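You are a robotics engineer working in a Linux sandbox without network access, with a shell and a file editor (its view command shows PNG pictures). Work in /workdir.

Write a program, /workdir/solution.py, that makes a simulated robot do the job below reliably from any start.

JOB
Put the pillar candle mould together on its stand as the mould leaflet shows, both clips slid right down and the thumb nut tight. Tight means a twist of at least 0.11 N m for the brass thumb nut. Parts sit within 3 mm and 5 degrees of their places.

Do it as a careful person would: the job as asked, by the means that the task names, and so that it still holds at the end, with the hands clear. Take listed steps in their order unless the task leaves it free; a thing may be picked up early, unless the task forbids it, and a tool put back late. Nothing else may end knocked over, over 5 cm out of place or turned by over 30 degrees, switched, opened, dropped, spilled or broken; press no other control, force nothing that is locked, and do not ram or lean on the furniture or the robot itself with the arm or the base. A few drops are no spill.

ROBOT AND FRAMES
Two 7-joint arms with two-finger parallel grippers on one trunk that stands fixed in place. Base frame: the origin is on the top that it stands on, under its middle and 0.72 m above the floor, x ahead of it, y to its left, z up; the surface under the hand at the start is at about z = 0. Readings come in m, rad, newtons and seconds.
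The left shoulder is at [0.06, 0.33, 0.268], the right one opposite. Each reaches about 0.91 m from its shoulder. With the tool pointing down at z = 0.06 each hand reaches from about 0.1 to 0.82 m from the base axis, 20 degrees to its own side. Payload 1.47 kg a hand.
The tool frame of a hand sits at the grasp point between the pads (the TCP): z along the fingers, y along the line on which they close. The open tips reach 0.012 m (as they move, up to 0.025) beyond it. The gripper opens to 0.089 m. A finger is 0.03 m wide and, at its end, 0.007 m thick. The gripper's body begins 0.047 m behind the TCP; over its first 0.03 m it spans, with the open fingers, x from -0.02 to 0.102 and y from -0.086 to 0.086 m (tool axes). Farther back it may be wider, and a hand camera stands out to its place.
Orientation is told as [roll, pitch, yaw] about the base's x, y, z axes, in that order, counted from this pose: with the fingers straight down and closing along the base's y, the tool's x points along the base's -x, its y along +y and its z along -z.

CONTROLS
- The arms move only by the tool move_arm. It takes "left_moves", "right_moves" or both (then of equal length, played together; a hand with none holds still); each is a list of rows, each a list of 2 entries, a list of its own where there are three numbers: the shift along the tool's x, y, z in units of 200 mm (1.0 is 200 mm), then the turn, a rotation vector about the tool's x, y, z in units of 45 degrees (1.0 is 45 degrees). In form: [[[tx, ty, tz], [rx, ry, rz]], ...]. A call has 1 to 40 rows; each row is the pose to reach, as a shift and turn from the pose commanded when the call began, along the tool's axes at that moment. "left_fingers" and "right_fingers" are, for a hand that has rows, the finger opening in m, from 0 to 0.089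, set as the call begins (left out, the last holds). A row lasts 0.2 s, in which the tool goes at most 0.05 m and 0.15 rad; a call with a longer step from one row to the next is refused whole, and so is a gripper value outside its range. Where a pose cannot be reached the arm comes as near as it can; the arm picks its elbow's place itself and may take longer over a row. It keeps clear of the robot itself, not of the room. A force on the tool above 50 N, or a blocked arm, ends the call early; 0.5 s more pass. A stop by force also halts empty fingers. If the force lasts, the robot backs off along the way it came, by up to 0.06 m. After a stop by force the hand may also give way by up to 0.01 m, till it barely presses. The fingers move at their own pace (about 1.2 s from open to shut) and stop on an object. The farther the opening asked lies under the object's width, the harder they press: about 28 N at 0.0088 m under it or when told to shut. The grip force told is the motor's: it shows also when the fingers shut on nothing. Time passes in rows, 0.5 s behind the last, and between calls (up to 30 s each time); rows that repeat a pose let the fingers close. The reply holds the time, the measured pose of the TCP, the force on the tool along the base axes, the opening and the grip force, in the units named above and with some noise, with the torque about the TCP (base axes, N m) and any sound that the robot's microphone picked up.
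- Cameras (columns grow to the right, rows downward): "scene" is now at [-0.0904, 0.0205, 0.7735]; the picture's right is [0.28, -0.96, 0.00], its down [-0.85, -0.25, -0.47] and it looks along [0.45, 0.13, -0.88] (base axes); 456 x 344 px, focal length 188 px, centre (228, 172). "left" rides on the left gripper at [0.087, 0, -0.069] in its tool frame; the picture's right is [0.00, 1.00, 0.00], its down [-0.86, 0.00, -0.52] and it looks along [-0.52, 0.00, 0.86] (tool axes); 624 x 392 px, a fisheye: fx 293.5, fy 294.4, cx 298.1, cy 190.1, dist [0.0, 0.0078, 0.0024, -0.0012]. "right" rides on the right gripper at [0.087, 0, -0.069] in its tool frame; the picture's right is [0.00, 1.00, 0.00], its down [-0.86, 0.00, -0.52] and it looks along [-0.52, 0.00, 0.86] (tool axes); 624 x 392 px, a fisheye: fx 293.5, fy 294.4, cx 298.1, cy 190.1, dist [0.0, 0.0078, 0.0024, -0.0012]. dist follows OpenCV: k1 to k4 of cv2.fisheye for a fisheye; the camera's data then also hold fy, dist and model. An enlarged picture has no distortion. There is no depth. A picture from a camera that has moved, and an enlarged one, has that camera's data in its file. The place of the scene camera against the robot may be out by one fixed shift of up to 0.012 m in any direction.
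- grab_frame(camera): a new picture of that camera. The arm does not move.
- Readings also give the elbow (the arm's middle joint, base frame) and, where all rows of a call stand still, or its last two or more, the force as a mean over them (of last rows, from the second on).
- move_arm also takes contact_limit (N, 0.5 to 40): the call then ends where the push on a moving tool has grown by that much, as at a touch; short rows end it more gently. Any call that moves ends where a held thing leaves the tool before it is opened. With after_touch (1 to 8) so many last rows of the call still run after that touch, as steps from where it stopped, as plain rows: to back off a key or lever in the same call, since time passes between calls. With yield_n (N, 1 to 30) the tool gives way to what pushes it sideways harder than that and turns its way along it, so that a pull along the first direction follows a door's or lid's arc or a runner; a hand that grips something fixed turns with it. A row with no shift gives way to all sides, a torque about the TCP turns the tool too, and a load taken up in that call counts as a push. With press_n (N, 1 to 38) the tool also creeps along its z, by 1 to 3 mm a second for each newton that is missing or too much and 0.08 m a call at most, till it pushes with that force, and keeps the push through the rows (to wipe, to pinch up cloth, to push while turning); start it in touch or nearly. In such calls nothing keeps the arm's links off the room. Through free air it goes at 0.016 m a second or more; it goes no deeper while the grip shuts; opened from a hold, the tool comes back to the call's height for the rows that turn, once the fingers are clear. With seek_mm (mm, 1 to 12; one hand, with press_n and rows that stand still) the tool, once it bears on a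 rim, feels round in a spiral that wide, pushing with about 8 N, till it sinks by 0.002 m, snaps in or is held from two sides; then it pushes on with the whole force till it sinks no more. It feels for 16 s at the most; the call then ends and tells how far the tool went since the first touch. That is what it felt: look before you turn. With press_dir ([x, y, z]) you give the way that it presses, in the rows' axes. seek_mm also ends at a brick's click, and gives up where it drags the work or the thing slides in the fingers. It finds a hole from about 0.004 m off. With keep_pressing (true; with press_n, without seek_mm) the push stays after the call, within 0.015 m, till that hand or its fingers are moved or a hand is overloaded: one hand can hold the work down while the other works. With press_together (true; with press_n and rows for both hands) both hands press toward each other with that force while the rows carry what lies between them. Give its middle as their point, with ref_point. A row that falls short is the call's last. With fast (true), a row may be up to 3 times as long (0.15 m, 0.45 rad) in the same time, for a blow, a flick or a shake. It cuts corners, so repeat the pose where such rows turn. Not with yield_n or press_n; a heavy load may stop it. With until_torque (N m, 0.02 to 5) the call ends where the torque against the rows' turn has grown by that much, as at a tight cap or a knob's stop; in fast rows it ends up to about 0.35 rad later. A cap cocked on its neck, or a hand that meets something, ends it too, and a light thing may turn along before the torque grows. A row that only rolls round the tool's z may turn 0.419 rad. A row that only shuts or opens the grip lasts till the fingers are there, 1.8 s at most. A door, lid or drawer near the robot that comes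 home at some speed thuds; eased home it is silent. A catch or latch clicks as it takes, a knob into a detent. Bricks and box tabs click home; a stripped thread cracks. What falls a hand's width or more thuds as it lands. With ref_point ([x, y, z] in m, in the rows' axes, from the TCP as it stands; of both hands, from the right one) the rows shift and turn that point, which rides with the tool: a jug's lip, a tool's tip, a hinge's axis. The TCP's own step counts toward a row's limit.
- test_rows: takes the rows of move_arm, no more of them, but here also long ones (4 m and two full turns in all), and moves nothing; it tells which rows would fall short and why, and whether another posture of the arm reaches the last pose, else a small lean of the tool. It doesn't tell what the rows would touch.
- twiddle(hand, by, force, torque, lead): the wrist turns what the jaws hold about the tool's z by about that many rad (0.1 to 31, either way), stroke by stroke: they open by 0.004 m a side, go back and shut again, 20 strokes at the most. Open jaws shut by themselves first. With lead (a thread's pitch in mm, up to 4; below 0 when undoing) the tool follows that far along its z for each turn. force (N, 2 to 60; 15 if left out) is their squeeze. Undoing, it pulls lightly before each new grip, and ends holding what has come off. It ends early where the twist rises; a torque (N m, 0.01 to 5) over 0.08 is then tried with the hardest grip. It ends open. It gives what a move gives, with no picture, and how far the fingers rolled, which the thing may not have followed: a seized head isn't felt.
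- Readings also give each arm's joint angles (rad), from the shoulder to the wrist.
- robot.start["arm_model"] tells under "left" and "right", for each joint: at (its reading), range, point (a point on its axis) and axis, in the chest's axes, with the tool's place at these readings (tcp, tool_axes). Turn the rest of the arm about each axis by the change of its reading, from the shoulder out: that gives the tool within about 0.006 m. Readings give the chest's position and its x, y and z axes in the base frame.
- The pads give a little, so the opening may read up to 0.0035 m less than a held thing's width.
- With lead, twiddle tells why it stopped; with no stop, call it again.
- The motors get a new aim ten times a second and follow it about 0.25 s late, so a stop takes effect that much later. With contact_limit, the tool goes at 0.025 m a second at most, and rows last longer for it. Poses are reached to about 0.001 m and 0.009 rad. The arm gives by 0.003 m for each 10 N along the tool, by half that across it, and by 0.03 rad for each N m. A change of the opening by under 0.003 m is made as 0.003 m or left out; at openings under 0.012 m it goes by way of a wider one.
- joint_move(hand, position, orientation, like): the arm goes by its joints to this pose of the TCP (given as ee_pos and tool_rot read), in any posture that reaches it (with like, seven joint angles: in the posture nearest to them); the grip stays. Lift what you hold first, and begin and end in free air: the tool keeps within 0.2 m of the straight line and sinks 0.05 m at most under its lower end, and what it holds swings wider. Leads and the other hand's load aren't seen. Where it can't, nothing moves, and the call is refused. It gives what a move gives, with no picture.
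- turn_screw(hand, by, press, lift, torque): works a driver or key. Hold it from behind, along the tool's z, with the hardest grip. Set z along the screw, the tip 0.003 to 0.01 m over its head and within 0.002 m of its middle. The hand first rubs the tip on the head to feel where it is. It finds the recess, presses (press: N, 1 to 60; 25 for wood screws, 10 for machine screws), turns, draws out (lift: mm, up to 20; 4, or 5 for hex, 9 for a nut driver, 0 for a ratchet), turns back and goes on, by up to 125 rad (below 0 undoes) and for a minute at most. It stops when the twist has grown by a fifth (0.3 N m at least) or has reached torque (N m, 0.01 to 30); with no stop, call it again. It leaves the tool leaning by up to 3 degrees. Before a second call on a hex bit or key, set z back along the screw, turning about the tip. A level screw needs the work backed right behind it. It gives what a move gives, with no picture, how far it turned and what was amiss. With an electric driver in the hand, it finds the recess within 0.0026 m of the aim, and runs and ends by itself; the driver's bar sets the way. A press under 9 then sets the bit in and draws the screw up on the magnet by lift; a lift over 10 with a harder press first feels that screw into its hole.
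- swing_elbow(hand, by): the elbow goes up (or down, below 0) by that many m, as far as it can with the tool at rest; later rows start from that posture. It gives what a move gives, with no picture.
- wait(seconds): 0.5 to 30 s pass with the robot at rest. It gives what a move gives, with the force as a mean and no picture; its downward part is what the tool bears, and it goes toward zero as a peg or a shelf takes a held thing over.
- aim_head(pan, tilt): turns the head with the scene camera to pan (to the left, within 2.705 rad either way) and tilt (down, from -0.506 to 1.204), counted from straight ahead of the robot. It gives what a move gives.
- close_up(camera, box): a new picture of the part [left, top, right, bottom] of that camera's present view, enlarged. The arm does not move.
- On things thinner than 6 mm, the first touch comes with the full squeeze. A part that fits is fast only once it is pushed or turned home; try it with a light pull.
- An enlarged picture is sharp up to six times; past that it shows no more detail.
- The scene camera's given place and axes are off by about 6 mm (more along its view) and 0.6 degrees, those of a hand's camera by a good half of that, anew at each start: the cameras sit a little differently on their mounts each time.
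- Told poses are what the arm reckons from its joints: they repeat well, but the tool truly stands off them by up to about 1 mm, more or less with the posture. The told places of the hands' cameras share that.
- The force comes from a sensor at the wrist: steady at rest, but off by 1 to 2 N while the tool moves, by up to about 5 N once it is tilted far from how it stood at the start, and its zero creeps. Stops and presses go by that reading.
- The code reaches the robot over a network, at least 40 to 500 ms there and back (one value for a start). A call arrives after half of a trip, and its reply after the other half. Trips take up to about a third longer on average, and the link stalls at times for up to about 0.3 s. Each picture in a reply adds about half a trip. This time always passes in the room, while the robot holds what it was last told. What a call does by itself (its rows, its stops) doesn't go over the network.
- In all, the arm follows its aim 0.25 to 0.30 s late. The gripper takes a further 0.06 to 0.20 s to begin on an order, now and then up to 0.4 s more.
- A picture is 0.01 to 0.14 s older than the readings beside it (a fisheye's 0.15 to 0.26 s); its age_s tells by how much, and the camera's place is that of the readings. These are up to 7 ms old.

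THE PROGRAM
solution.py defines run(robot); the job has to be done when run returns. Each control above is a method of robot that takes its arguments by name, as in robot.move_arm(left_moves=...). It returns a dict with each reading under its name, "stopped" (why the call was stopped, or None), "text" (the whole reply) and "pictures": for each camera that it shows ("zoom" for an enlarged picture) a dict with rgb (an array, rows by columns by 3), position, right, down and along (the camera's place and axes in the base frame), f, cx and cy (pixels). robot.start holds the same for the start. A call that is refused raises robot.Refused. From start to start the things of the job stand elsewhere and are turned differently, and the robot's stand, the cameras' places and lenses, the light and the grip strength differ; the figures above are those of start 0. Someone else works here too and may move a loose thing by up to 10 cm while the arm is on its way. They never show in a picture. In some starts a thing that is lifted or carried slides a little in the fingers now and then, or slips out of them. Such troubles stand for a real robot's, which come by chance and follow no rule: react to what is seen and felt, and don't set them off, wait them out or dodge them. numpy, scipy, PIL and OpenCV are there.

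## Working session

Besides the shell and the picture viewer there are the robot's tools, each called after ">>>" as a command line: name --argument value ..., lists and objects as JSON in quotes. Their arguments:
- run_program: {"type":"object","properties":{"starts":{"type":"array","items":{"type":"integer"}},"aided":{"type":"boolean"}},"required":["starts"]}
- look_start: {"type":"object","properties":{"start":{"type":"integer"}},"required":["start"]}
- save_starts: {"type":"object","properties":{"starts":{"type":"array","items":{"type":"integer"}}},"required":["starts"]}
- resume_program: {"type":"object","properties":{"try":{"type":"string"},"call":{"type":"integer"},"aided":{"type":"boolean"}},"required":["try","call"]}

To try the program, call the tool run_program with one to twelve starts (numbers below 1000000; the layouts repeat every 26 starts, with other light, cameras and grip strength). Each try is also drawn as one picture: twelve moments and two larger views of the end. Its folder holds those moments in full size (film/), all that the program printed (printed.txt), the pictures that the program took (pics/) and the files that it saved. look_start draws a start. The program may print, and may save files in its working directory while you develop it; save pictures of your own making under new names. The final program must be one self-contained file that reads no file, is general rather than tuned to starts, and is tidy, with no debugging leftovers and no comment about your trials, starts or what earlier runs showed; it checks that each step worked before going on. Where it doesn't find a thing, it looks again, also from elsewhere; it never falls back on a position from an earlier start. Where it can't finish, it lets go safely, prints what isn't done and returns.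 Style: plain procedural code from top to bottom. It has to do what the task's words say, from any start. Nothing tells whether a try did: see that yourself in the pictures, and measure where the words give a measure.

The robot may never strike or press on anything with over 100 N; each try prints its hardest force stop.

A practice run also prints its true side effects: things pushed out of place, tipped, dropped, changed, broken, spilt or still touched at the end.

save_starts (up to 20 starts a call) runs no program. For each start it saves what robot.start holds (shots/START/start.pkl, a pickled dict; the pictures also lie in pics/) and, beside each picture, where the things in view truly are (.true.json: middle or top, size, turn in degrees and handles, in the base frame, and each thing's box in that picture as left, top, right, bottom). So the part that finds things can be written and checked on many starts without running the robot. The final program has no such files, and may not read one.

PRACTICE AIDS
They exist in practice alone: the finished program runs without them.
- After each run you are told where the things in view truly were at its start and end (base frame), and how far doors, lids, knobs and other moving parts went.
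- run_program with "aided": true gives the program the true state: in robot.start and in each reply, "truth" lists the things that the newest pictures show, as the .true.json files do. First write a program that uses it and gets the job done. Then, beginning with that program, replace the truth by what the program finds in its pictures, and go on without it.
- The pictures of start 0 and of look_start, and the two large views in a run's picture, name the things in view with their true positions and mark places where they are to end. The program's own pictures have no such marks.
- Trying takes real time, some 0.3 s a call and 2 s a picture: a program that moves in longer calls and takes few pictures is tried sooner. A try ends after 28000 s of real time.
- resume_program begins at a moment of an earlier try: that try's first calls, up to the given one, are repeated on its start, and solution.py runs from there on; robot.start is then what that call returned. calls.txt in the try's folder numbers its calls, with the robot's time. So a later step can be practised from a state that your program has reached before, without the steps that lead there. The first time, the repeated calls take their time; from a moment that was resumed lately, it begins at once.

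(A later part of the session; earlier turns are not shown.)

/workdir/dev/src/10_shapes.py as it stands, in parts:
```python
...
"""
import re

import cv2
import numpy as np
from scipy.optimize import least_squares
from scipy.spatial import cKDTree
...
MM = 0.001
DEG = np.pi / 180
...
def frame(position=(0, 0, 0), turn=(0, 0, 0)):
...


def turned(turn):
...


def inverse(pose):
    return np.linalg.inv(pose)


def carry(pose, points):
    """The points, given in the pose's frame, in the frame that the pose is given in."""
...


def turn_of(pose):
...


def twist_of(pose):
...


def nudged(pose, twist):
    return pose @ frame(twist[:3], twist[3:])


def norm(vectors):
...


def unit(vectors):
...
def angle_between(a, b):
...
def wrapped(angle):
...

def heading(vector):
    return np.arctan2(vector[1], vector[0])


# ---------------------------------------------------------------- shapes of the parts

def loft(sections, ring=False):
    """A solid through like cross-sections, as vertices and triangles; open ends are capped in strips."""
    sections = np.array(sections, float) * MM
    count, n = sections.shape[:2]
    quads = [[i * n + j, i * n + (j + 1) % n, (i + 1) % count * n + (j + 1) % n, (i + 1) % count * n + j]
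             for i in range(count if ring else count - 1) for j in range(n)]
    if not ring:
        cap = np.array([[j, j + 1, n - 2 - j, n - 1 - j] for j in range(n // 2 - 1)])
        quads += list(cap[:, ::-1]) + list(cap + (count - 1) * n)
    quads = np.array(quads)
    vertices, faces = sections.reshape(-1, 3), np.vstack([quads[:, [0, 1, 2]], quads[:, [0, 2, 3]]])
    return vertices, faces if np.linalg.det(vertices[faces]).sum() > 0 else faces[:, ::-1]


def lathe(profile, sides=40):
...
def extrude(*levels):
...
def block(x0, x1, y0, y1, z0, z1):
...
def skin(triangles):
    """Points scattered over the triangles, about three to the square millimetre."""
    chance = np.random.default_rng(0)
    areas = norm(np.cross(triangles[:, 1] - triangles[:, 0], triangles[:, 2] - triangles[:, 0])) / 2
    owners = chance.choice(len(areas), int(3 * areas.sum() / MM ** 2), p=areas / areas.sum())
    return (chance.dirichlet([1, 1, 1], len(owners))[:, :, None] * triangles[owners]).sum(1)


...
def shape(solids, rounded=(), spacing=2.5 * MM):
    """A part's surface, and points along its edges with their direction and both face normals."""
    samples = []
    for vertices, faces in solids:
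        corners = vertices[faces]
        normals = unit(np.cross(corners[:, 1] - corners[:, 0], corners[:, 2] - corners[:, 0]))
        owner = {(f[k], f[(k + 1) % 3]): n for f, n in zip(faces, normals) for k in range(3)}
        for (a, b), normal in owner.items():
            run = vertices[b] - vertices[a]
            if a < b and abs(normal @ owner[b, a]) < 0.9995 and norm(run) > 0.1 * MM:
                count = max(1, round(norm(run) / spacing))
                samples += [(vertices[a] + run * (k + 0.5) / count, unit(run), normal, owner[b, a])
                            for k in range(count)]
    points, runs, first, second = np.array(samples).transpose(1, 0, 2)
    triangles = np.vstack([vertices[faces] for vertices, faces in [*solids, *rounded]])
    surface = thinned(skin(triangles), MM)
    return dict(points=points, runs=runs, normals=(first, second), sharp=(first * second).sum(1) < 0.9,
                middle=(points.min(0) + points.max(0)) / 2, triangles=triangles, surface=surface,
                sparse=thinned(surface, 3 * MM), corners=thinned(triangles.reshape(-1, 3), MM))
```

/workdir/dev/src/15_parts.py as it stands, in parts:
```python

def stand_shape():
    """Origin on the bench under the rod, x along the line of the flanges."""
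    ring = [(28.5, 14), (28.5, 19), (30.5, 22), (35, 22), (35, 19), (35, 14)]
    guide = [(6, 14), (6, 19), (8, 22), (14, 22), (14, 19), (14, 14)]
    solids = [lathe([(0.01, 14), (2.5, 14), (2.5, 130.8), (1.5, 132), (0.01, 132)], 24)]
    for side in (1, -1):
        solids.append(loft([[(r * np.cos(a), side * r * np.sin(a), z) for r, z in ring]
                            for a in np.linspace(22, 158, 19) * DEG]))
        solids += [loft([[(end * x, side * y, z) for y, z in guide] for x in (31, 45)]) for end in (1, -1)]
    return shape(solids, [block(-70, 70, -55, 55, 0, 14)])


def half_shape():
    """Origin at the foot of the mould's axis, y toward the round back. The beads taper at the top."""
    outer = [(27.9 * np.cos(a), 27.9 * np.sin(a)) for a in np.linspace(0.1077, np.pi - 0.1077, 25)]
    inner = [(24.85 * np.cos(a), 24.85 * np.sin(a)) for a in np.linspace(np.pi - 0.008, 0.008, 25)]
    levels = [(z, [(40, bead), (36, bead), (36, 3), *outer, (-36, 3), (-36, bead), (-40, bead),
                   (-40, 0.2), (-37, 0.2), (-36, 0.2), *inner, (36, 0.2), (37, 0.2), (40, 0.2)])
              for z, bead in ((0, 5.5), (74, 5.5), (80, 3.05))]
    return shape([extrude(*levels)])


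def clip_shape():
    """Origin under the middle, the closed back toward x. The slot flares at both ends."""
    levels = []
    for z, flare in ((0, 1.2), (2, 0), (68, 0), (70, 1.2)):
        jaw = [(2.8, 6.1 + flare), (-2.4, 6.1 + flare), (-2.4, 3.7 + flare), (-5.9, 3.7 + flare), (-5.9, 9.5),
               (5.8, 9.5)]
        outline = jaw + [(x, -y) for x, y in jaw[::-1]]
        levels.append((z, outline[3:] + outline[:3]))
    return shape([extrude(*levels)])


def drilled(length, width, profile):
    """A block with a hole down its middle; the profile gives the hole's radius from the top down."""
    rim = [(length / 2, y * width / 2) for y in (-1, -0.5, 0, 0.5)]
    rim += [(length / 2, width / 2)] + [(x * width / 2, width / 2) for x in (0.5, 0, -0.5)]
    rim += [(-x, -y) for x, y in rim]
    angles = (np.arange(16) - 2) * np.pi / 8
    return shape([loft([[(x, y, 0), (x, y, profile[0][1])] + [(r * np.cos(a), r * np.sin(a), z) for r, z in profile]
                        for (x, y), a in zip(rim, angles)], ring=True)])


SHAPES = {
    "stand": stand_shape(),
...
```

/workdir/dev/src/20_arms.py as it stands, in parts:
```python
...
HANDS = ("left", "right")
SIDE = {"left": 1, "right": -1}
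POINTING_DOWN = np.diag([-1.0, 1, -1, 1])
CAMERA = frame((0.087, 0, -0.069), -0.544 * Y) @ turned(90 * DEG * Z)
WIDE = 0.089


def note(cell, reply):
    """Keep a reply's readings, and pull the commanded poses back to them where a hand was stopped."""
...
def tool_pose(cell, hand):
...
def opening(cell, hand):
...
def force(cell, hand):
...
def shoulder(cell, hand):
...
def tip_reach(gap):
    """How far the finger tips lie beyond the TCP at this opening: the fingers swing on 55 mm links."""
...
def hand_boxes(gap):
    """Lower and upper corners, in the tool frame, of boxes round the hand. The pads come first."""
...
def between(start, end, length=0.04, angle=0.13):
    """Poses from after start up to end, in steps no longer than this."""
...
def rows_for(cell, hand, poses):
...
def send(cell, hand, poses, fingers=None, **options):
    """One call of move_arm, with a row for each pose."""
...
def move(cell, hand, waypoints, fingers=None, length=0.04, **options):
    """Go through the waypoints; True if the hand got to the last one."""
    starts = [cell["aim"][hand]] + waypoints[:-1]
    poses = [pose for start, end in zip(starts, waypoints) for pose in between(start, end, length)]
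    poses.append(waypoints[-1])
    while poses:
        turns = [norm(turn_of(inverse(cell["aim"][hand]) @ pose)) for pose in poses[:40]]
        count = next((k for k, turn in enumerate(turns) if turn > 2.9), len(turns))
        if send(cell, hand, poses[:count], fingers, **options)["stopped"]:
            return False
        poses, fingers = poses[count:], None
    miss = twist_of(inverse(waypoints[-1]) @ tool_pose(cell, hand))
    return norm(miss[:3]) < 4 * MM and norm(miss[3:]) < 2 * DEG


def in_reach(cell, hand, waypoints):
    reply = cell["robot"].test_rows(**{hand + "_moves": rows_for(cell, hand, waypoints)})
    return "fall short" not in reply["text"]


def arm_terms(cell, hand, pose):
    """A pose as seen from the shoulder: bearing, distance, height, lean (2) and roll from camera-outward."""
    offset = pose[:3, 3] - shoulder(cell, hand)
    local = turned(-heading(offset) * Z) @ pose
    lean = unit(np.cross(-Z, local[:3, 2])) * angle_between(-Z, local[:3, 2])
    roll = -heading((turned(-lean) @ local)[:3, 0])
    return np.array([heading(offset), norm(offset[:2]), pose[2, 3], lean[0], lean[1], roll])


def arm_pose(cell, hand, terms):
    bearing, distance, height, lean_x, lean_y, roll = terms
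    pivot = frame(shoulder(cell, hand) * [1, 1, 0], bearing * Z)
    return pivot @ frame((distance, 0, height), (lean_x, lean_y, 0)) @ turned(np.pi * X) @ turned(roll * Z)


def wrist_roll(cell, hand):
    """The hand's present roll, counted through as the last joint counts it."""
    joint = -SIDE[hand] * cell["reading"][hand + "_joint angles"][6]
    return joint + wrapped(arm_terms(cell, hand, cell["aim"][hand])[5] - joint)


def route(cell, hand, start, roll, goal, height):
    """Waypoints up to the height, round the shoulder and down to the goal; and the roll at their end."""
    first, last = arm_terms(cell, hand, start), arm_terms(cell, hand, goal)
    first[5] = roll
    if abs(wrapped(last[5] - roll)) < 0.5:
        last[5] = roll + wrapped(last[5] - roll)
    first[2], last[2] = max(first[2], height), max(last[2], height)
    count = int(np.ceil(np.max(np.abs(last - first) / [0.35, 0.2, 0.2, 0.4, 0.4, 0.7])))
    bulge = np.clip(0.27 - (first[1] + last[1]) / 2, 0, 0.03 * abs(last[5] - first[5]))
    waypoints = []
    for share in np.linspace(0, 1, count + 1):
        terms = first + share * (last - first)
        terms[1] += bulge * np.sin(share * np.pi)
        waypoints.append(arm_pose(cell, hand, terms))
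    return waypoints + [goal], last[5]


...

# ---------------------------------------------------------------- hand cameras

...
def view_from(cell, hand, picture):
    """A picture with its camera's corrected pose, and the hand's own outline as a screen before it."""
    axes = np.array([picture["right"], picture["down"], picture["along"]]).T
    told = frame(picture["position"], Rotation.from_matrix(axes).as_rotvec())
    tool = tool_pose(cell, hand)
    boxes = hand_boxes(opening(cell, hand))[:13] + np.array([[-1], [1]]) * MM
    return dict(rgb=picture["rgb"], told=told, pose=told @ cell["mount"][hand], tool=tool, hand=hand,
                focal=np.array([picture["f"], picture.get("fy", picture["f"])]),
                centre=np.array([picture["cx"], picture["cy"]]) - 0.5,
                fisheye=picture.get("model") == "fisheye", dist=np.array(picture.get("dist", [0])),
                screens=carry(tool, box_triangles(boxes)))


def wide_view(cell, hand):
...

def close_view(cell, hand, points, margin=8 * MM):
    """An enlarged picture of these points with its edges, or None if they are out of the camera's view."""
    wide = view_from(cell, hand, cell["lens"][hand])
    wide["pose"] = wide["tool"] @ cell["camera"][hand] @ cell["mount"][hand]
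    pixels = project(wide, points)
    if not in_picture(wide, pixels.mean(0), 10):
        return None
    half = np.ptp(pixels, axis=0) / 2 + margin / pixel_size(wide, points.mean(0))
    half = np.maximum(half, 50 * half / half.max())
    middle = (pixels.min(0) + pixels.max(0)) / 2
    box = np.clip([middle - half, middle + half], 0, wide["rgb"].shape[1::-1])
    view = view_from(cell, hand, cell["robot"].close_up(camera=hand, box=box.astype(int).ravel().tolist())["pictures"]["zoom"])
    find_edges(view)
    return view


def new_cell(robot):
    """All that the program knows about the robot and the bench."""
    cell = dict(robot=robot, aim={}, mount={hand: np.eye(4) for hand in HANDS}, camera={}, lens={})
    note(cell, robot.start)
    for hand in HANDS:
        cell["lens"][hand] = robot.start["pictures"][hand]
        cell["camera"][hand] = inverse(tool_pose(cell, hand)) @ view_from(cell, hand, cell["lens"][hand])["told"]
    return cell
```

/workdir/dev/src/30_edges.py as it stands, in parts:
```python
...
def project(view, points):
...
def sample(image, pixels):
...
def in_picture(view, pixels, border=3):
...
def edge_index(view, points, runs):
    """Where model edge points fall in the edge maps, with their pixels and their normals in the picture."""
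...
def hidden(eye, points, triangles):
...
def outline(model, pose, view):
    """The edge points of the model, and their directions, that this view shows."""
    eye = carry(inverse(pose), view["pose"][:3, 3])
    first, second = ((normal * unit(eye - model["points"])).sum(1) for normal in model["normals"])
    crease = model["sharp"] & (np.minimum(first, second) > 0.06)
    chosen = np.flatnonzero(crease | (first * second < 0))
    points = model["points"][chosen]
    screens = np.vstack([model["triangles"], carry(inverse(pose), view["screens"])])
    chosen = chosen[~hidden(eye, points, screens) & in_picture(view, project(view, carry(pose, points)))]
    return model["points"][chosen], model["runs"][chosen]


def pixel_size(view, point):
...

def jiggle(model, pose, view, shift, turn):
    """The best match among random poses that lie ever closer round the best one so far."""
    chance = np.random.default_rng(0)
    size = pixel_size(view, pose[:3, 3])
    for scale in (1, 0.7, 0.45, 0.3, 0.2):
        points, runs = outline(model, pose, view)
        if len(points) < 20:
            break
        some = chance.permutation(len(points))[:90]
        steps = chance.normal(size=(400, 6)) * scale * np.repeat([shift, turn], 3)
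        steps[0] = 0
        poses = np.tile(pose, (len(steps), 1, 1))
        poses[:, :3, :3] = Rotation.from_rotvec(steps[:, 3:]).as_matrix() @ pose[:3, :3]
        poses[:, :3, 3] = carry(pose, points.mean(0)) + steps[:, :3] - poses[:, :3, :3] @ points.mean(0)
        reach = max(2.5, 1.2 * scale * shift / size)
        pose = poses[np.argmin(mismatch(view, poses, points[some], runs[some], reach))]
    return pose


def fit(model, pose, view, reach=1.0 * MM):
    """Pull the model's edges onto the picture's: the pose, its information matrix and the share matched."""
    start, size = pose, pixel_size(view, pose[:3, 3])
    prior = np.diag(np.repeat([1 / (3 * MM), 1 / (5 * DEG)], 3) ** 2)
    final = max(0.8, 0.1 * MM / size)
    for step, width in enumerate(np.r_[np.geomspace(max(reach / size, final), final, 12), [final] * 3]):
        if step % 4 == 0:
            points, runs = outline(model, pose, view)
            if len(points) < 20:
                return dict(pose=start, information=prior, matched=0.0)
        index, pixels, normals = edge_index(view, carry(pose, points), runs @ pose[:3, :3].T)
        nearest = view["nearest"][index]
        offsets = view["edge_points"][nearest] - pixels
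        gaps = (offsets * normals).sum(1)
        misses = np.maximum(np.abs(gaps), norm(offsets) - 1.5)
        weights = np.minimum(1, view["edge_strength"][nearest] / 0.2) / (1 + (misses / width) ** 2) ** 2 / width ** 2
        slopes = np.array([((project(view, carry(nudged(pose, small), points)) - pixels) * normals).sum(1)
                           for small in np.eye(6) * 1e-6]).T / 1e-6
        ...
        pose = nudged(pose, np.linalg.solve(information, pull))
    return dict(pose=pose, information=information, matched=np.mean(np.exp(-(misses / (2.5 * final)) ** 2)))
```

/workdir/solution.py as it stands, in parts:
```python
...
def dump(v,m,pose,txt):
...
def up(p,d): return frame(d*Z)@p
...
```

View /workdir/dev/a.png

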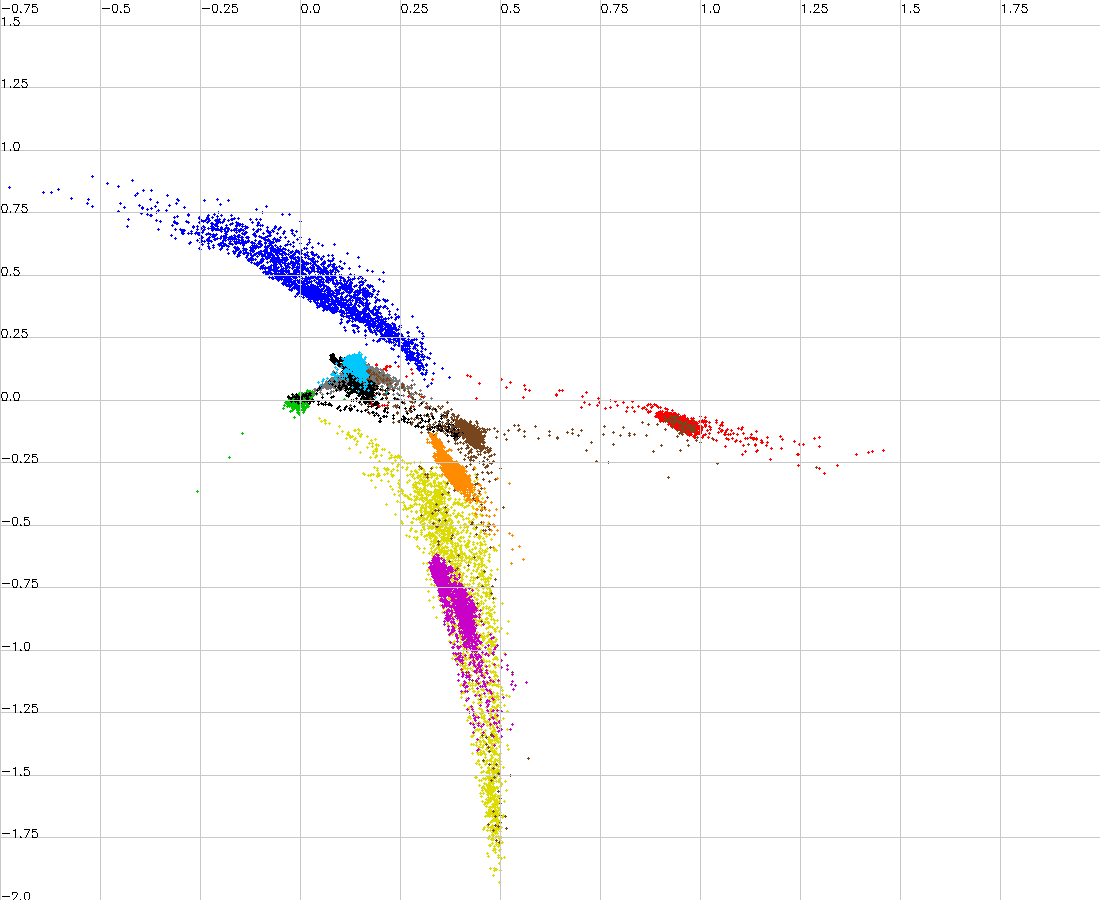

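```bash
cd /workdir && python3 - <<'E'
s=open('dev/src/10_shapes.py').read()
s=s.replace("import re\n\n","")
s=s.replace('''def inverse(pose):''','''def raised(pose, height):
    return frame(height * Z) @ pose


def inverse(pose):''')
s=s.replace('''def nudged(''','''def apart(pose, other):
    """The distance and the angle between two poses."""
    step = twist_of(inverse(pose) @ other)
    return np.array([norm(step[:3]), norm(step[3:])])


def nudged(''')
s=s.replace('''def heading(vector):
    return np.arctan2(vector[1], vector[0])
''','''def heading(vector):
    return np.arctan2(vector[1], vector[0])


def spun_like(pose, other):
    """The pose, turned about its own z to lie nearest to the other one."""
    step = inverse(pose) @ other
    return pose @ turned(np.arctan2(step[1, 0] - step[0, 1], step[0, 0] + step[1, 1]) * Z)


def expect(condition, trouble):
    if not condition:
        raise RuntimeError(trouble)
''')
open('dev/src/10_shapes.py','w').write(s)

s=open('dev/src/15_parts.py').read()
s=s.replace("def stand_shape","def stand_solids").replace("return shape(solids, [block(-70, 70, -55, 55, 0, 14)])","return solids")
s=s.replace("def half_shape","def half_solid").replace("def clip_shape","def clip_solid").replace("return shape([extrude(*levels)])","return extrude(*levels)")
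s=s.replace('''    return shape([loft([[(x, y, 0), (x, y, profile[0][1])] + [(r * np.cos(a), r * np.sin(a), z) for r, z in profile]
                        for (x, y), a in zip(rim, angles)], ring=True)])
''','''    return loft([[(x, y, 0), (x, y, profile[0][1])] + [(r * np.cos(a), r * np.sin(a), z) for r, z in profile]
                 for (x, y), a in zip(rim, angles)], ring=True)


def telltale(solid, flip):
    """A finely sampled shape with only those edges that tell a part from the same part upside down."""
    model = shape([solid], spacing=0.6 * MM)
    differs = cKDTree(carry(flip, model["points"])).query(model["points"])[0] > 0.8 * MM
    model.update({key: model[key][differs] for key in ("points", "runs", "sharp")},
                 normals=[normal[differs] for normal in model["normals"]])
    return model
''')
s=s[:s.index('SHAPES = {')]+'''BAR = drilled(76, 16, [(2.95, 10), (2.95, 1.4), (4.35, 0)])
SHAPES = {
    "stand": shape(stand_solids(), rounded=[block(-70, 70, -55, 55, 0, 14)]),
    "seal": shape([lathe([(4.5, 0), (24.4, 0), (24.4, 9), (21.5, 12), (2.95, 12), (2.95, 2)])]),
    "half": shape([half_solid()]),
    "clip": shape([clip_solid()]),
    "collar": shape([lathe([(20.5, 0), (22.5, 0), (24.3, 7), (29.5, 7), (29.5, 25), (26.9, 25)])]),
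    "bar": shape([BAR]),
    "nut": shape([lathe([(2.8, 0), (12, 0), (13, 1), (13, 11), (12, 12), (2.8, 12)], 32)]),
    "socket": shape([drilled(40, 40, [(13, 18), (12, 17), (12, 0)])]),
    "arm base": shape([lathe([(0.01, 0), (64, 0), (64, 9), (48, 9), (48, 200), (0.01, 200)], 16)]),
}
ROUND = ("seal", "collar", "nut")

# The half turns that leave a part looking the same, or nearly so.
FLIPS = {"half": frame((0, 0, 0.08), np.pi * Y), "bar": frame((0, 0, 0.01), np.pi * X),
         "clip": frame((0, 0, 0.07), np.pi * X), "nut": frame((0, 0, 0.012), np.pi * X)}
TELLTALES = {"half": telltale(half_solid(), FLIPS["half"]), "bar": telltale(BAR, FLIPS["bar"])}

# The ways in which a thing can rest, as quarter turns from upright.
RESTS = {"stand": [0 * X], "seal": [0 * X, X, 2 * X], "half": [0 * X, -X, X], "clip": [0 * X, X, Y, -Y],
         "collar": [0 * X, X, 2 * X], "bar": [0 * X, X], "nut": [0 * X, X]}

# Where the parts belong, in the stand's frame and in the leaflet's order.
SEATS = {
    "seal": [frame((0, 0, 0.014))],
    "half": [turned(a * Z) @ frame((0, 0, 0.014)) for a in (0, np.pi)],
    "clip": [turned(a * Z) @ frame((0.0378, 0, 0.022)) for a in (0, np.pi)],
    "collar": [frame((0, 0, 0.087))],
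    "bar": [frame((0, 0, 0.112))],
    "nut": [frame((0, 0, 0.122))],
}
ROD_TIP = 0.132


def resting(kind, quarters):
    """The pose of a thing that rests in this way with its middle over the origin."""
    pose = turned(quarters * np.pi / 2)
    middle = carry(pose, SHAPES[kind]["middle"])
    return frame((-middle[0], -middle[1], -carry(pose, SHAPES[kind]["corners"])[:, 2].min())) @ pose


def points_of(thing, which="sparse"):
    return carry(thing["pose"], SHAPES[thing["kind"]][which])
'''
open('dev/src/15_parts.py','w').write(s)

s=open('dev/src/20_arms.py').read()
s=s.replace('CAMERA = frame((0.087, 0, -0.069), -0.544 * Y) @ turned(90 * DEG * Z)\n','')
s=s.replace('''    miss = twist_of(inverse(waypoints[-1]) @ tool_pose(cell, hand))
    return norm(miss[:3]) < 4 * MM and norm(miss[3:]) < 2 * DEG
''','''    return all(apart(waypoints[-1], tool_pose(cell, hand)) < [4 * MM, 2 * DEG])


def set_fingers(cell, hand, gap):
    rows = 3 + int(abs(gap - opening(cell, hand)) / 0.014)
    send(cell, hand, [cell["aim"][hand]] * rows, gap)


def press_down(cell, hand, newtons, rows=8):
    aim = cell["aim"][hand]
    send(cell, hand, [aim] * rows, press_n=float(newtons), press_dir=(-aim[2, :3]).tolist())
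''')
s=s.replace('''    reply = cell["robot"].test_rows(**{hand + "_moves": rows_for(cell, hand, waypoints)})
    return "fall short" not in reply["text"]
''','''    try:
        reply = cell["robot"].test_rows(**{hand + "_moves": rows_for(cell, hand, waypoints)})
    except cell["robot"].Refused:
        return False
    return "fall short" not in reply["text"]


def strain(cell, hand, poses):
    """How awkward these tool poses are for the arm with its elbow up; infinite where it can't take them."""
    along = poses[..., :3, 2]
    wrist = flange = poses[..., :3, 3] - 0.247 * along - shoulder(cell, hand)
    for _ in range(4):
        span = norm(wrist)
        dip = np.arccos(np.clip((FOREARM ** 2 + span ** 2 - UPPER_ARM ** 2) / (2 * FOREARM * span), -0.1, 1))
        dip = np.minimum(dip - np.arcsin(wrist[..., 2] / span), 80 * DEG)[..., None]
        forearm = unit(wrist * [1, 1, 0]) * np.cos(dip) - Z * np.sin(dip)
        outward = forearm - (forearm * along).sum(-1, keepdims=True) * along
        wrist = flange - 0.076 * unit(outward)
    roll = np.arccos(np.clip((unit(outward) * poses[..., :3, 0]).sum(-1), -1, 1))
    tilt = np.arccos(np.clip(-along[..., 2], -1, 1))
    cost = (tilt / (45 * DEG)) ** 2 + (roll / 2.3) ** 4 + 20 * np.maximum(0, np.abs(span - 0.34) - 0.18)
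    cost = cost + 4 * np.maximum(0, 0.45 - norm(outward))
    return np.where((tilt < 65 * DEG) & (roll < 2.8) & (span > 0.104) & (span < 0.63), cost, np.inf)
''')
s=s.replace("WIDE = 0.089\n","UPPER_ARM, FOREARM = 0.298, 0.351\nWIDE = 0.089\nOVERHEAD = 0.33\n")
a=s.index("def route("); b=s.index("# ---------------------------------------------------------------- hand cameras")
s=s[:a]+'''def swing(cell, hand, start, roll, goal):
    """Poses from start to goal that go round the shoulder, and the roll at their end."""
    first, last = arm_terms(cell, hand, start), arm_terms(cell, hand, goal)
    first[5] = roll
    if abs(wrapped(last[5] - roll)) < 0.5:
        last[5] = roll + wrapped(last[5] - roll)
    count = int(np.max(np.abs(last - first) / [0.13, 0.05, 0.1, 0.2, 0.2, 0.35])) + 1
    bulge = np.clip(0.27 - (first[1] + last[1]) / 2, 0, 0.03 * norm((last - first)[[0, 3, 4, 5]]))
    poses = []
    for share in np.linspace(0, 1, count + 1):
        terms = first + share * (last - first)
        terms[1] += bulge * np.sin(share * np.pi)
        poses.append(arm_pose(cell, hand, terms))
    return poses, last[5]


def swing_over(cell, hand, goal, height):
    """Take the open hand to the goal, keeping to this height on the way."""
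    poses = swing(cell, hand, cell["aim"][hand], wrist_roll(cell, hand), goal)[0]
    return move(cell, hand, [raised(pose, max(0, height - pose[2, 3])) for pose in poses] + [goal], WIDE)


def lookout(cell, hand, bearing, distance=0.27):
    """A pose above everything from which the camera looks down; the bearing counts outward, in degrees."""
    return arm_pose(cell, hand, (SIDE[hand] * bearing * DEG, distance, OVERHEAD, 0, -15 * DEG, 0))


def park(cell, hand, bearing=20):
    """Lift the empty hand above everything and bring the arm back to its side, elbow up."""
    home = lookout(cell, hand, bearing)
    arrived = all(apart(home, tool_pose(cell, hand)) < 0.02) or swing_over(cell, hand, home, OVERHEAD)
    if not arrived or abs(cell["reading"][hand + "_joint angles"][2]) > 0.25:
        orientation = Rotation.from_rotvec(turn_of(home @ POINTING_DOWN)).as_euler("xyz")
        note(cell, cell["robot"].joint_move(hand=hand, position=home[:3, 3].tolist(), orientation=orientation.tolist(),
                                            like=[-bearing * DEG, -0.9, 0, 2.5, 0, 1.3, 0]))
        move(cell, hand, [home])


'''+s[b:]
s=s.replace('''    cell = dict(robot=robot, aim={}, mount={hand: np.eye(4) for hand in HANDS}, camera={}, lens={})
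''','''    cell = dict(robot=robot, hands=HANDS, aim={}, mount={hand: np.eye(4) for hand in HANDS}, camera={}, lens={},
                things=[], held=None, ground=new_ground())
''').replace('''["told"]
    return cell''','''["told"]
        cell["things"].append(new_thing("arm base", frame(shoulder(cell, hand) * [1, 1, 0])))
    return cell''')
open('dev/src/20_arms.py','w').write(s)

s=open('dev/src/30_edges.py').read()
s=s.replace('''        steps[0] = 0
''','''        steps[:, :3] += np.outer(chance.normal(size=len(steps)), 2 * scale * shift * sight)
        steps[0] = 0
''').replace('''    size = pixel_size(view, pose[:3, 3])
    for scale''','''    size, sight = pixel_size(view, pose[:3, 3]), unit(pose[:3, 3] - view["pose"][:3, 3])
    for scale''')
s=s.replace("def jiggle(model, pose, view, shift, turn):","def jiggle(model, pose, view, shift, turn, seed=0):").replace("default_rng(0)","default_rng(seed)")
s=s.replace("the pose, its information matrix and the share matched","gives the share of them that match, and the pose").replace("return dict(pose=start, information=prior, matched=0.0)","return 0.0, start").replace("return dict(pose=pose, information=information, matched=np.mean(np.exp(-(misses / (2.5 * final)) ** 2)))","return np.mean(np.exp(-(misses / (2.5 * final)) ** 2)), pose")
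s=s.rstrip()+'''


def best_fit(model, pose, view, shift, turn):
    """The best of several fits that begin round this pose."""
    best = fit(model, pose, view)
    for seed in range(8):
        if best[0] > (0.9 if seed < 2 else 0.8):
            break
        start, scale = (best[1], 0.5) if seed % 2 else (pose, 1 + seed / 4)
        best = max(best, fit(model, jiggle(model, start, view, scale * shift, scale * turn, seed), view), key=first)
    return best


def search(kind, view, ray, floor, spread):
    """Fit a thing that rests in any way at about this height, within the spread of where the ray meets it."""
    model, eye, guesses = SHAPES[kind], view["pose"][:3, 3], []
    steps = np.arange(-spread, spread + MM, 3 * MM)
    shifts = np.array([(x, y, 0) for x in steps for y in steps if np.hypot(x, y) < spread + MM])
    corner = np.array(view["rgb"].shape[1::-1]) - 1
    for quarters in RESTS[kind]:
        rest = raised(resting(kind, quarters), floor)
        upright = abs(rest[2, 2]) > 0.5
        height = {"stand": 0.014, "half": 0.08 if upright else 0.02}.get(kind, carry(rest, model["middle"])[2])
        spot = (eye + ray * (height - eye[2]) / ray[2]) * [1, 1, 0]
        for yaw in range(0, 1 if kind in ROUND and upright else 180 if kind in ("stand", "bar") else 360, 10):
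            pose = frame(spot, yaw * DEG * Z) @ rest
            points, runs = outline(model, pose, dict(view, screens=view["screens"][:0]))
            some = np.unique(np.rint(points / (4 * MM)) @ [1, 1e3, 1e6], return_index=True)[1]
            if len(some) < 15:
                continue
            points = carry(pose, points[some])
            index, pixels, _ = edge_index(view, points, runs[some] @ pose[:3, :3].T)
            slopes = np.array([project(view, points + MM * axis) - pixels for axis in (X, Y, Z)]) / MM
            moved = np.rint(np.clip(pixels + np.tensordot(shifts, slopes, 1), 0, corner)).astype(int)
            gaps = view["gaps"][index[0], moved[..., 1], moved[..., 0]] * pixel_size(view, spot)
            costs = np.minimum(gaps, 5 * MM).mean(1)
            guesses.append((costs.min(), frame(shifts[costs.argmin()]) @ pose))
    fits = [fit(model, jiggle(model, pose, view, 3 * MM, 7 * DEG), view) for _, pose in sorted(guesses, key=first)[:7]]
    matched, pose = max(fits, key=first, default=(0.0, None))
    return best_fit(model, pose, view, 3 * MM, 7 * DEG) if matched > 0.25 else (matched, pose)


def edge_support(model, pose, view):
    """Above zero where the picture shows most of the model's visible edges, below where it doesn't."""
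    points, runs = outline(model, pose, view)
    gaps = view["gaps"][edge_index(view, carry(pose, points), runs @ pose[:3, :3].T)[0]]
    return np.sum((gaps < max(2.1, 0.35 * MM / pixel_size(view, pose[:3, 3]))) - 0.5)
'''
open('dev/src/30_edges.py','w').write(s)
s=open('dev/src/10_shapes.py').read()
s=s.replace("def expect(",'''def first(pair):
    return pair[0]


def expect(''')
s=s.replace("points, runs, first, second =","points, runs, left, right =").replace("normals=(first, second), sharp=(first * second)","normals=(left, right), sharp=(left * right)")
open('dev/src/10_shapes.py','w').write(s)
s=open('dev/src/30_edges.py').read()
s=s.replace("first, second = ((normal","left, right = ((normal").replace("np.minimum(first, second)","np.minimum(left, right)").replace("(first * second < 0)","(left * right < 0)")
open('dev/src/30_edges.py','w').write(s)
s=open('dev/src/20_arms.py').read()
a=s.index("def swing("); b=s.index("def swing_over(")
import re
s=s[:a]+re.sub(r'\blast\b','there',re.sub(r'\bfirst\b','here',s[a:b]))+s[b:]
open('dev/src/20_arms.py','w').write(s)
E
cat > dev/src/40_seeing.py <<'E'
# ---------------------------------------------------------------- finding and measuring things

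COLOURS = {"stand": "grey", "seal": "red", "clip": "blue", "collar": "yellow", "nut": "yellow", "bar": "wood",
           "half": "grey"}
PATCH_SIZES = {"stand": (100, 260), "seal": (25, 80), "clip": (10, 130), "collar": (40, 110), "nut": (14, 45),
               "bar": (35, 130), "half": (30, 190)}
LOOKOUTS = [(-55, 0.27), (-10, 0.27), (35, 0.27)]
MORE_LOOKOUTS = [(-32, 0.21), (12, 0.21), (62, 0.24), (25, 0.42), (-10, 0.42), (-40, 0.42), (-68, 0.3)]


def new_thing(kind, pose):
    """Sureness is the evidence so far that the part's ends are not mixed up."""
    return dict(kind=kind, pose=pose, loose=kind in SEATS, sureness=0.0)


def things_of(cell, kind):
    return [thing for thing in cell["things"] if thing["kind"] == kind]


def forget(cell, thing):
    cell["things"] = [other for other in cell["things"] if other is not thing]


def missing(cell, kinds):
    return [kind for kind in COLOURS if kind in kinds and len(things_of(cell, kind)) < len(SEATS.get(kind, [0]))]


def stand_pose(cell):
    return things_of(cell, "stand")[0]["pose"]


def screened(cell, view, skip=None):
    """The view with the known things as further screens."""
    triangles = [points_of(thing, "triangles") for thing in cell["things"]
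                 if thing is not skip and in_picture(view, project(view, points_of(thing))).any()]
    return dict(view, screens=np.vstack([view["screens"], *triangles]))


def settle_ends(thing, view):
    """Weigh which way up a nearly symmetrical part is, and turn its pose over if need be."""
    kind, pose = thing["kind"], thing["pose"]
    if kind in TELLTALES:
        model = TELLTALES[kind]
        thing["sureness"] += edge_support(model, pose, view) - edge_support(model, pose @ FLIPS[kind], view)
    if kind in FLIPS and thing["sureness"] + 8 * pose[2, 2] < -1:
        thing.update(pose=pose @ FLIPS[kind], sureness=-thing["sureness"])


def measure(cell, hand, thing, shift=2 * MM, turn=2 * DEG, model=None):
    """Correct a thing's pose from a close picture. True if it is there, False if not, None if out of sight."""
    model = model or SHAPES[thing["kind"]]
    wide, points = screened(cell, present_view(cell, hand), thing), points_of(thing, "points")
    seen = in_picture(wide, project(wide, points)) & ~hidden(wide["pose"][:3, 3], points, wide["screens"])
    if seen.mean() < (0.5 if thing["loose"] and thing is not cell["focus"] else 0.12):
        return None
    view = screened(cell, close_view(cell, hand, points[seen]), thing)
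    matched, pose = best_fit(model, thing["pose"], view, shift, turn)
    if matched < 0.6:
        return False
    thing["pose"] = spun_like(pose, thing["pose"]) if thing["kind"] in ROUND else pose
    if not cell["held"] and thing["loose"]:
        settle_ends(thing, view)
    return True


def colour_masks(view):
    """Masks of the colours that matter, judged against the bench's green so that the light drops out."""
    light = np.log(cv2.GaussianBlur(np.float32(view["rgb"]), (0, 0), 0.8) + 4)
    tints = np.dstack([light[..., 0] - light[..., 1], light[..., 2] - light[..., 1], light.max(2)])
    lit = tints[tints[..., 2] > np.percentile(tints[..., 2], 35)]
    bench = np.median(lit[lit[:, :2].max(1) <= np.percentile(lit[:, :2].max(1), 6)], axis=0)
    bench = np.median(lit[norm(lit[:, :2] - bench[:2]) < 0.07], axis=0)
    red, blue, bright = (tints - bench).transpose(2, 0, 1)
    warm, pale = (red > 0.26) & (red < 0.6), bright - 2.5 * blue > 0.58
    return dict(bench=(np.hypot(red, blue) < 0.07) & (bright > -1.2), red=(red > 0.7) & (abs(blue) < 0.4),
                board=warm & ~pale & (blue > -0.26) & (blue < -0.03) & (bright > -1.3), blue=blue > 0.33,
                wood=warm & pale & (blue > -0.52) & (blue < -0.12), yellow=warm & (blue <= -0.52),
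                grey=(abs(red - 0.17) < 0.11) & (blue > 0.03) & (blue < 0.24) & (bright > -1.15))


def known_mask(cell, view):
    mask = np.zeros(view["rgb"].shape[:2], np.uint8)
    for thing in cell["things"]:
        for triangle in np.rint(project(view, points_of(thing, "triangles"))).astype(np.int32):
            cv2.fillConvexPoly(mask, triangle, 1)
    return cv2.dilate(mask, np.ones((5, 5))) > 0


def rays_through(view, pixels):
    flat = (pixels - view["centre"]) / view["focal"]
    angle = norm(flat)
    for _ in range(3):
        angle = norm(flat) / (1 + angle ** 2 * np.polyval(view["dist"][::-1], angle ** 2))
    return np.c_[unit(flat) * np.sin(angle)[:, None], np.cos(angle)] @ view["pose"][:3, :3].T


def hand_mask(view):
    grid = np.mgrid[2:view["rgb"].shape[0]:4, 2:view["rgb"].shape[1]:4]
    eye = view["pose"][:3, 3]
    covered = hidden(eye, eye + rays_through(view, grid[::-1].reshape(2, -1).T), view["screens"])
    return cv2.resize(np.uint8(covered.reshape(grid.shape[1:])), view["rgb"].shape[1::-1]) > 0


def patches(view, mask, sizes):
    """The ray to each patch of the mask that lies on the bench near the camera and has such a size in mm."""
    count, labels = cv2.connectedComponents(cv2.dilate(np.uint8(mask), np.ones((3, 3))))
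    eye, found = view["pose"][:3, 3], []
    for label in np.flatnonzero(np.bincount(labels[mask], minlength=count) > 40):
        middle, radius = cv2.minEnclosingCircle(np.argwhere(mask & (labels == label))[:, ::-1].astype(np.float32))
        ray = rays_through(view, np.array([middle]))[0]
        spot = eye + ray * (0.02 - eye[2]) / min(ray[2], -0.01)
        size = 2 * radius * pixel_size(view, spot)
        if ray[2] < -0.72 and spot[0] > -0.03 and sizes[0] < size / MM < sizes[1]:
            found.append((ray[2], ray, spot, size))
    return [patch[1:] for patch in sorted(found, key=first)]


def recognise(cell, hand, kind, ray, spot, size):
    """Take a close look at a patch, and add the thing to those known if it is of this kind."""
    span = 0.16 if kind == "stand" else norm(np.ptp(SHAPES[kind]["corners"], axis=0)[:2])
    spread = np.clip(abs(size - span) / 2 + (12 if COLOURS[kind] == "grey" else 3) * MM, 6 * MM, 48 * MM)
    radius = max(size, span) / 2 + (25 * MM if kind == "half" else 4 * MM)
    view = screened(cell, close_view(cell, hand, spot + radius * np.vstack([np.eye(3), -np.eye(3)])))
    on_plate = any(all(abs(carry(inverse(stand["pose"]), spot)[:2]) < [0.07, 0.055]) for stand in things_of(cell, "stand"))
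    matched, pose = search(kind, view, ray, 18 * MM if on_plate else 3 * MM, spread)
    if kind == "clip" and matched > 0.3 and abs(pose[2, 2]) > 0.95:
        pose = pose if pose[2, 2] > 0 else pose @ FLIPS[kind]
        around = dict(view, screens=np.vstack([view["screens"], carry(pose, SHAPES[kind]["triangles"])]))
        socket_matched, socket = best_fit(SHAPES["socket"], pose, around, 2 * MM, 3 * DEG)
        if socket_matched > 0.5:
            cell["things"].append(new_thing("socket", socket))
            view["screens"] = np.vstack([view["screens"], carry(socket, SHAPES["socket"]["triangles"])])
            matched, pose = max((best_fit(SHAPES[kind], socket @ turned(k * 90 * DEG * Z), view, MM, 2 * DEG)
                                 for k in range(4)), key=first)
    if matched > 0.62 and -8 * MM < carry(pose, SHAPES[kind]["corners"])[:, 2].min() < 0.035:
        cell["things"].append(new_thing(kind, pose))
        settle_ends(cell["things"][-1], view)


def look_from(cell, hand, place, kinds):
    """From this lookout, search for the missing things of these kinds and chart the bench."""
    goal = lookout(cell, hand, *place)
    if not in_reach(cell, hand, swing(cell, hand, cell["aim"][hand], wrist_roll(cell, hand), goal)[0]):
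        return
    swing_over(cell, hand, goal, OVERHEAD)
    view = wide_view(cell, hand)
    own_hand = hand_mask(view)
    masks = {colour: mask & ~own_hand for colour, mask in colour_masks(view).items()}
    for thing in cell["things"]:
        if thing.get("doubted") and unit(points_of(thing, "middle") - view["pose"][:3, 3])[2] < -0.8:
            there = measure(cell, hand, thing)
            thing["doubted"] = there is None
            if there is False:
                forget(cell, thing)
    for kind in missing(cell, kinds):
        for patch in patches(view, masks[COLOURS[kind]] & ~known_mask(cell, view), PATCH_SIZES[kind])[:4]:
            if missing(cell, [kind]):
                recognise(cell, hand, kind, *patch)
    chart(cell["ground"], view, masks, known_mask(cell, view) & ~own_hand)


def look_around(cell, kinds, needed, places):
    """Search from these lookouts, with the likelier hand first, until the needed kinds are all found."""
    for hand in sorted(cell["hands"], key=lambda hand: hand != cell["last hand"]):
        for place in places:
            if not needed or missing(cell, needed) or any(thing.get("doubted") for thing in cell["things"]):
                look_from(cell, hand, place, kinds)
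        park(cell, hand)


def calibrate(cell, hand):
    """Find how the hand's camera sits on its mount: the stand must come out the same from all sides."""
    stand, sights = things_of(cell, "stand")[0], []
    bearing, distance = arm_terms(cell, hand, stand["pose"])[:2]
    for roll, tilt, back in ((-2, 0, 0.1), (-0.7, 25, 0.2), (0.7, -20, 0.1), (2, 10, 0.14)):
        for lean in (0, 15, 30):
            goal = arm_pose(cell, hand, (bearing, distance, 0.1, 0, lean * DEG, roll))
            goal = goal @ turned(tilt * DEG * Y) @ frame(-back * Z)
            if strain(cell, hand, goal) < 2.5 and arm_terms(cell, hand, goal)[1] > 0.17:
                swing_over(cell, hand, goal, 0.2)
                view = screened(cell, close_view(cell, hand, points_of(stand, "points"), 14 * MM), stand)
                matched, pose = best_fit(SHAPES["stand"], stand["pose"], view, 4 * MM, DEG)
                sights += [(view["told"], inverse(view["pose"]) @ pose)] * bool(matched > 0.68)
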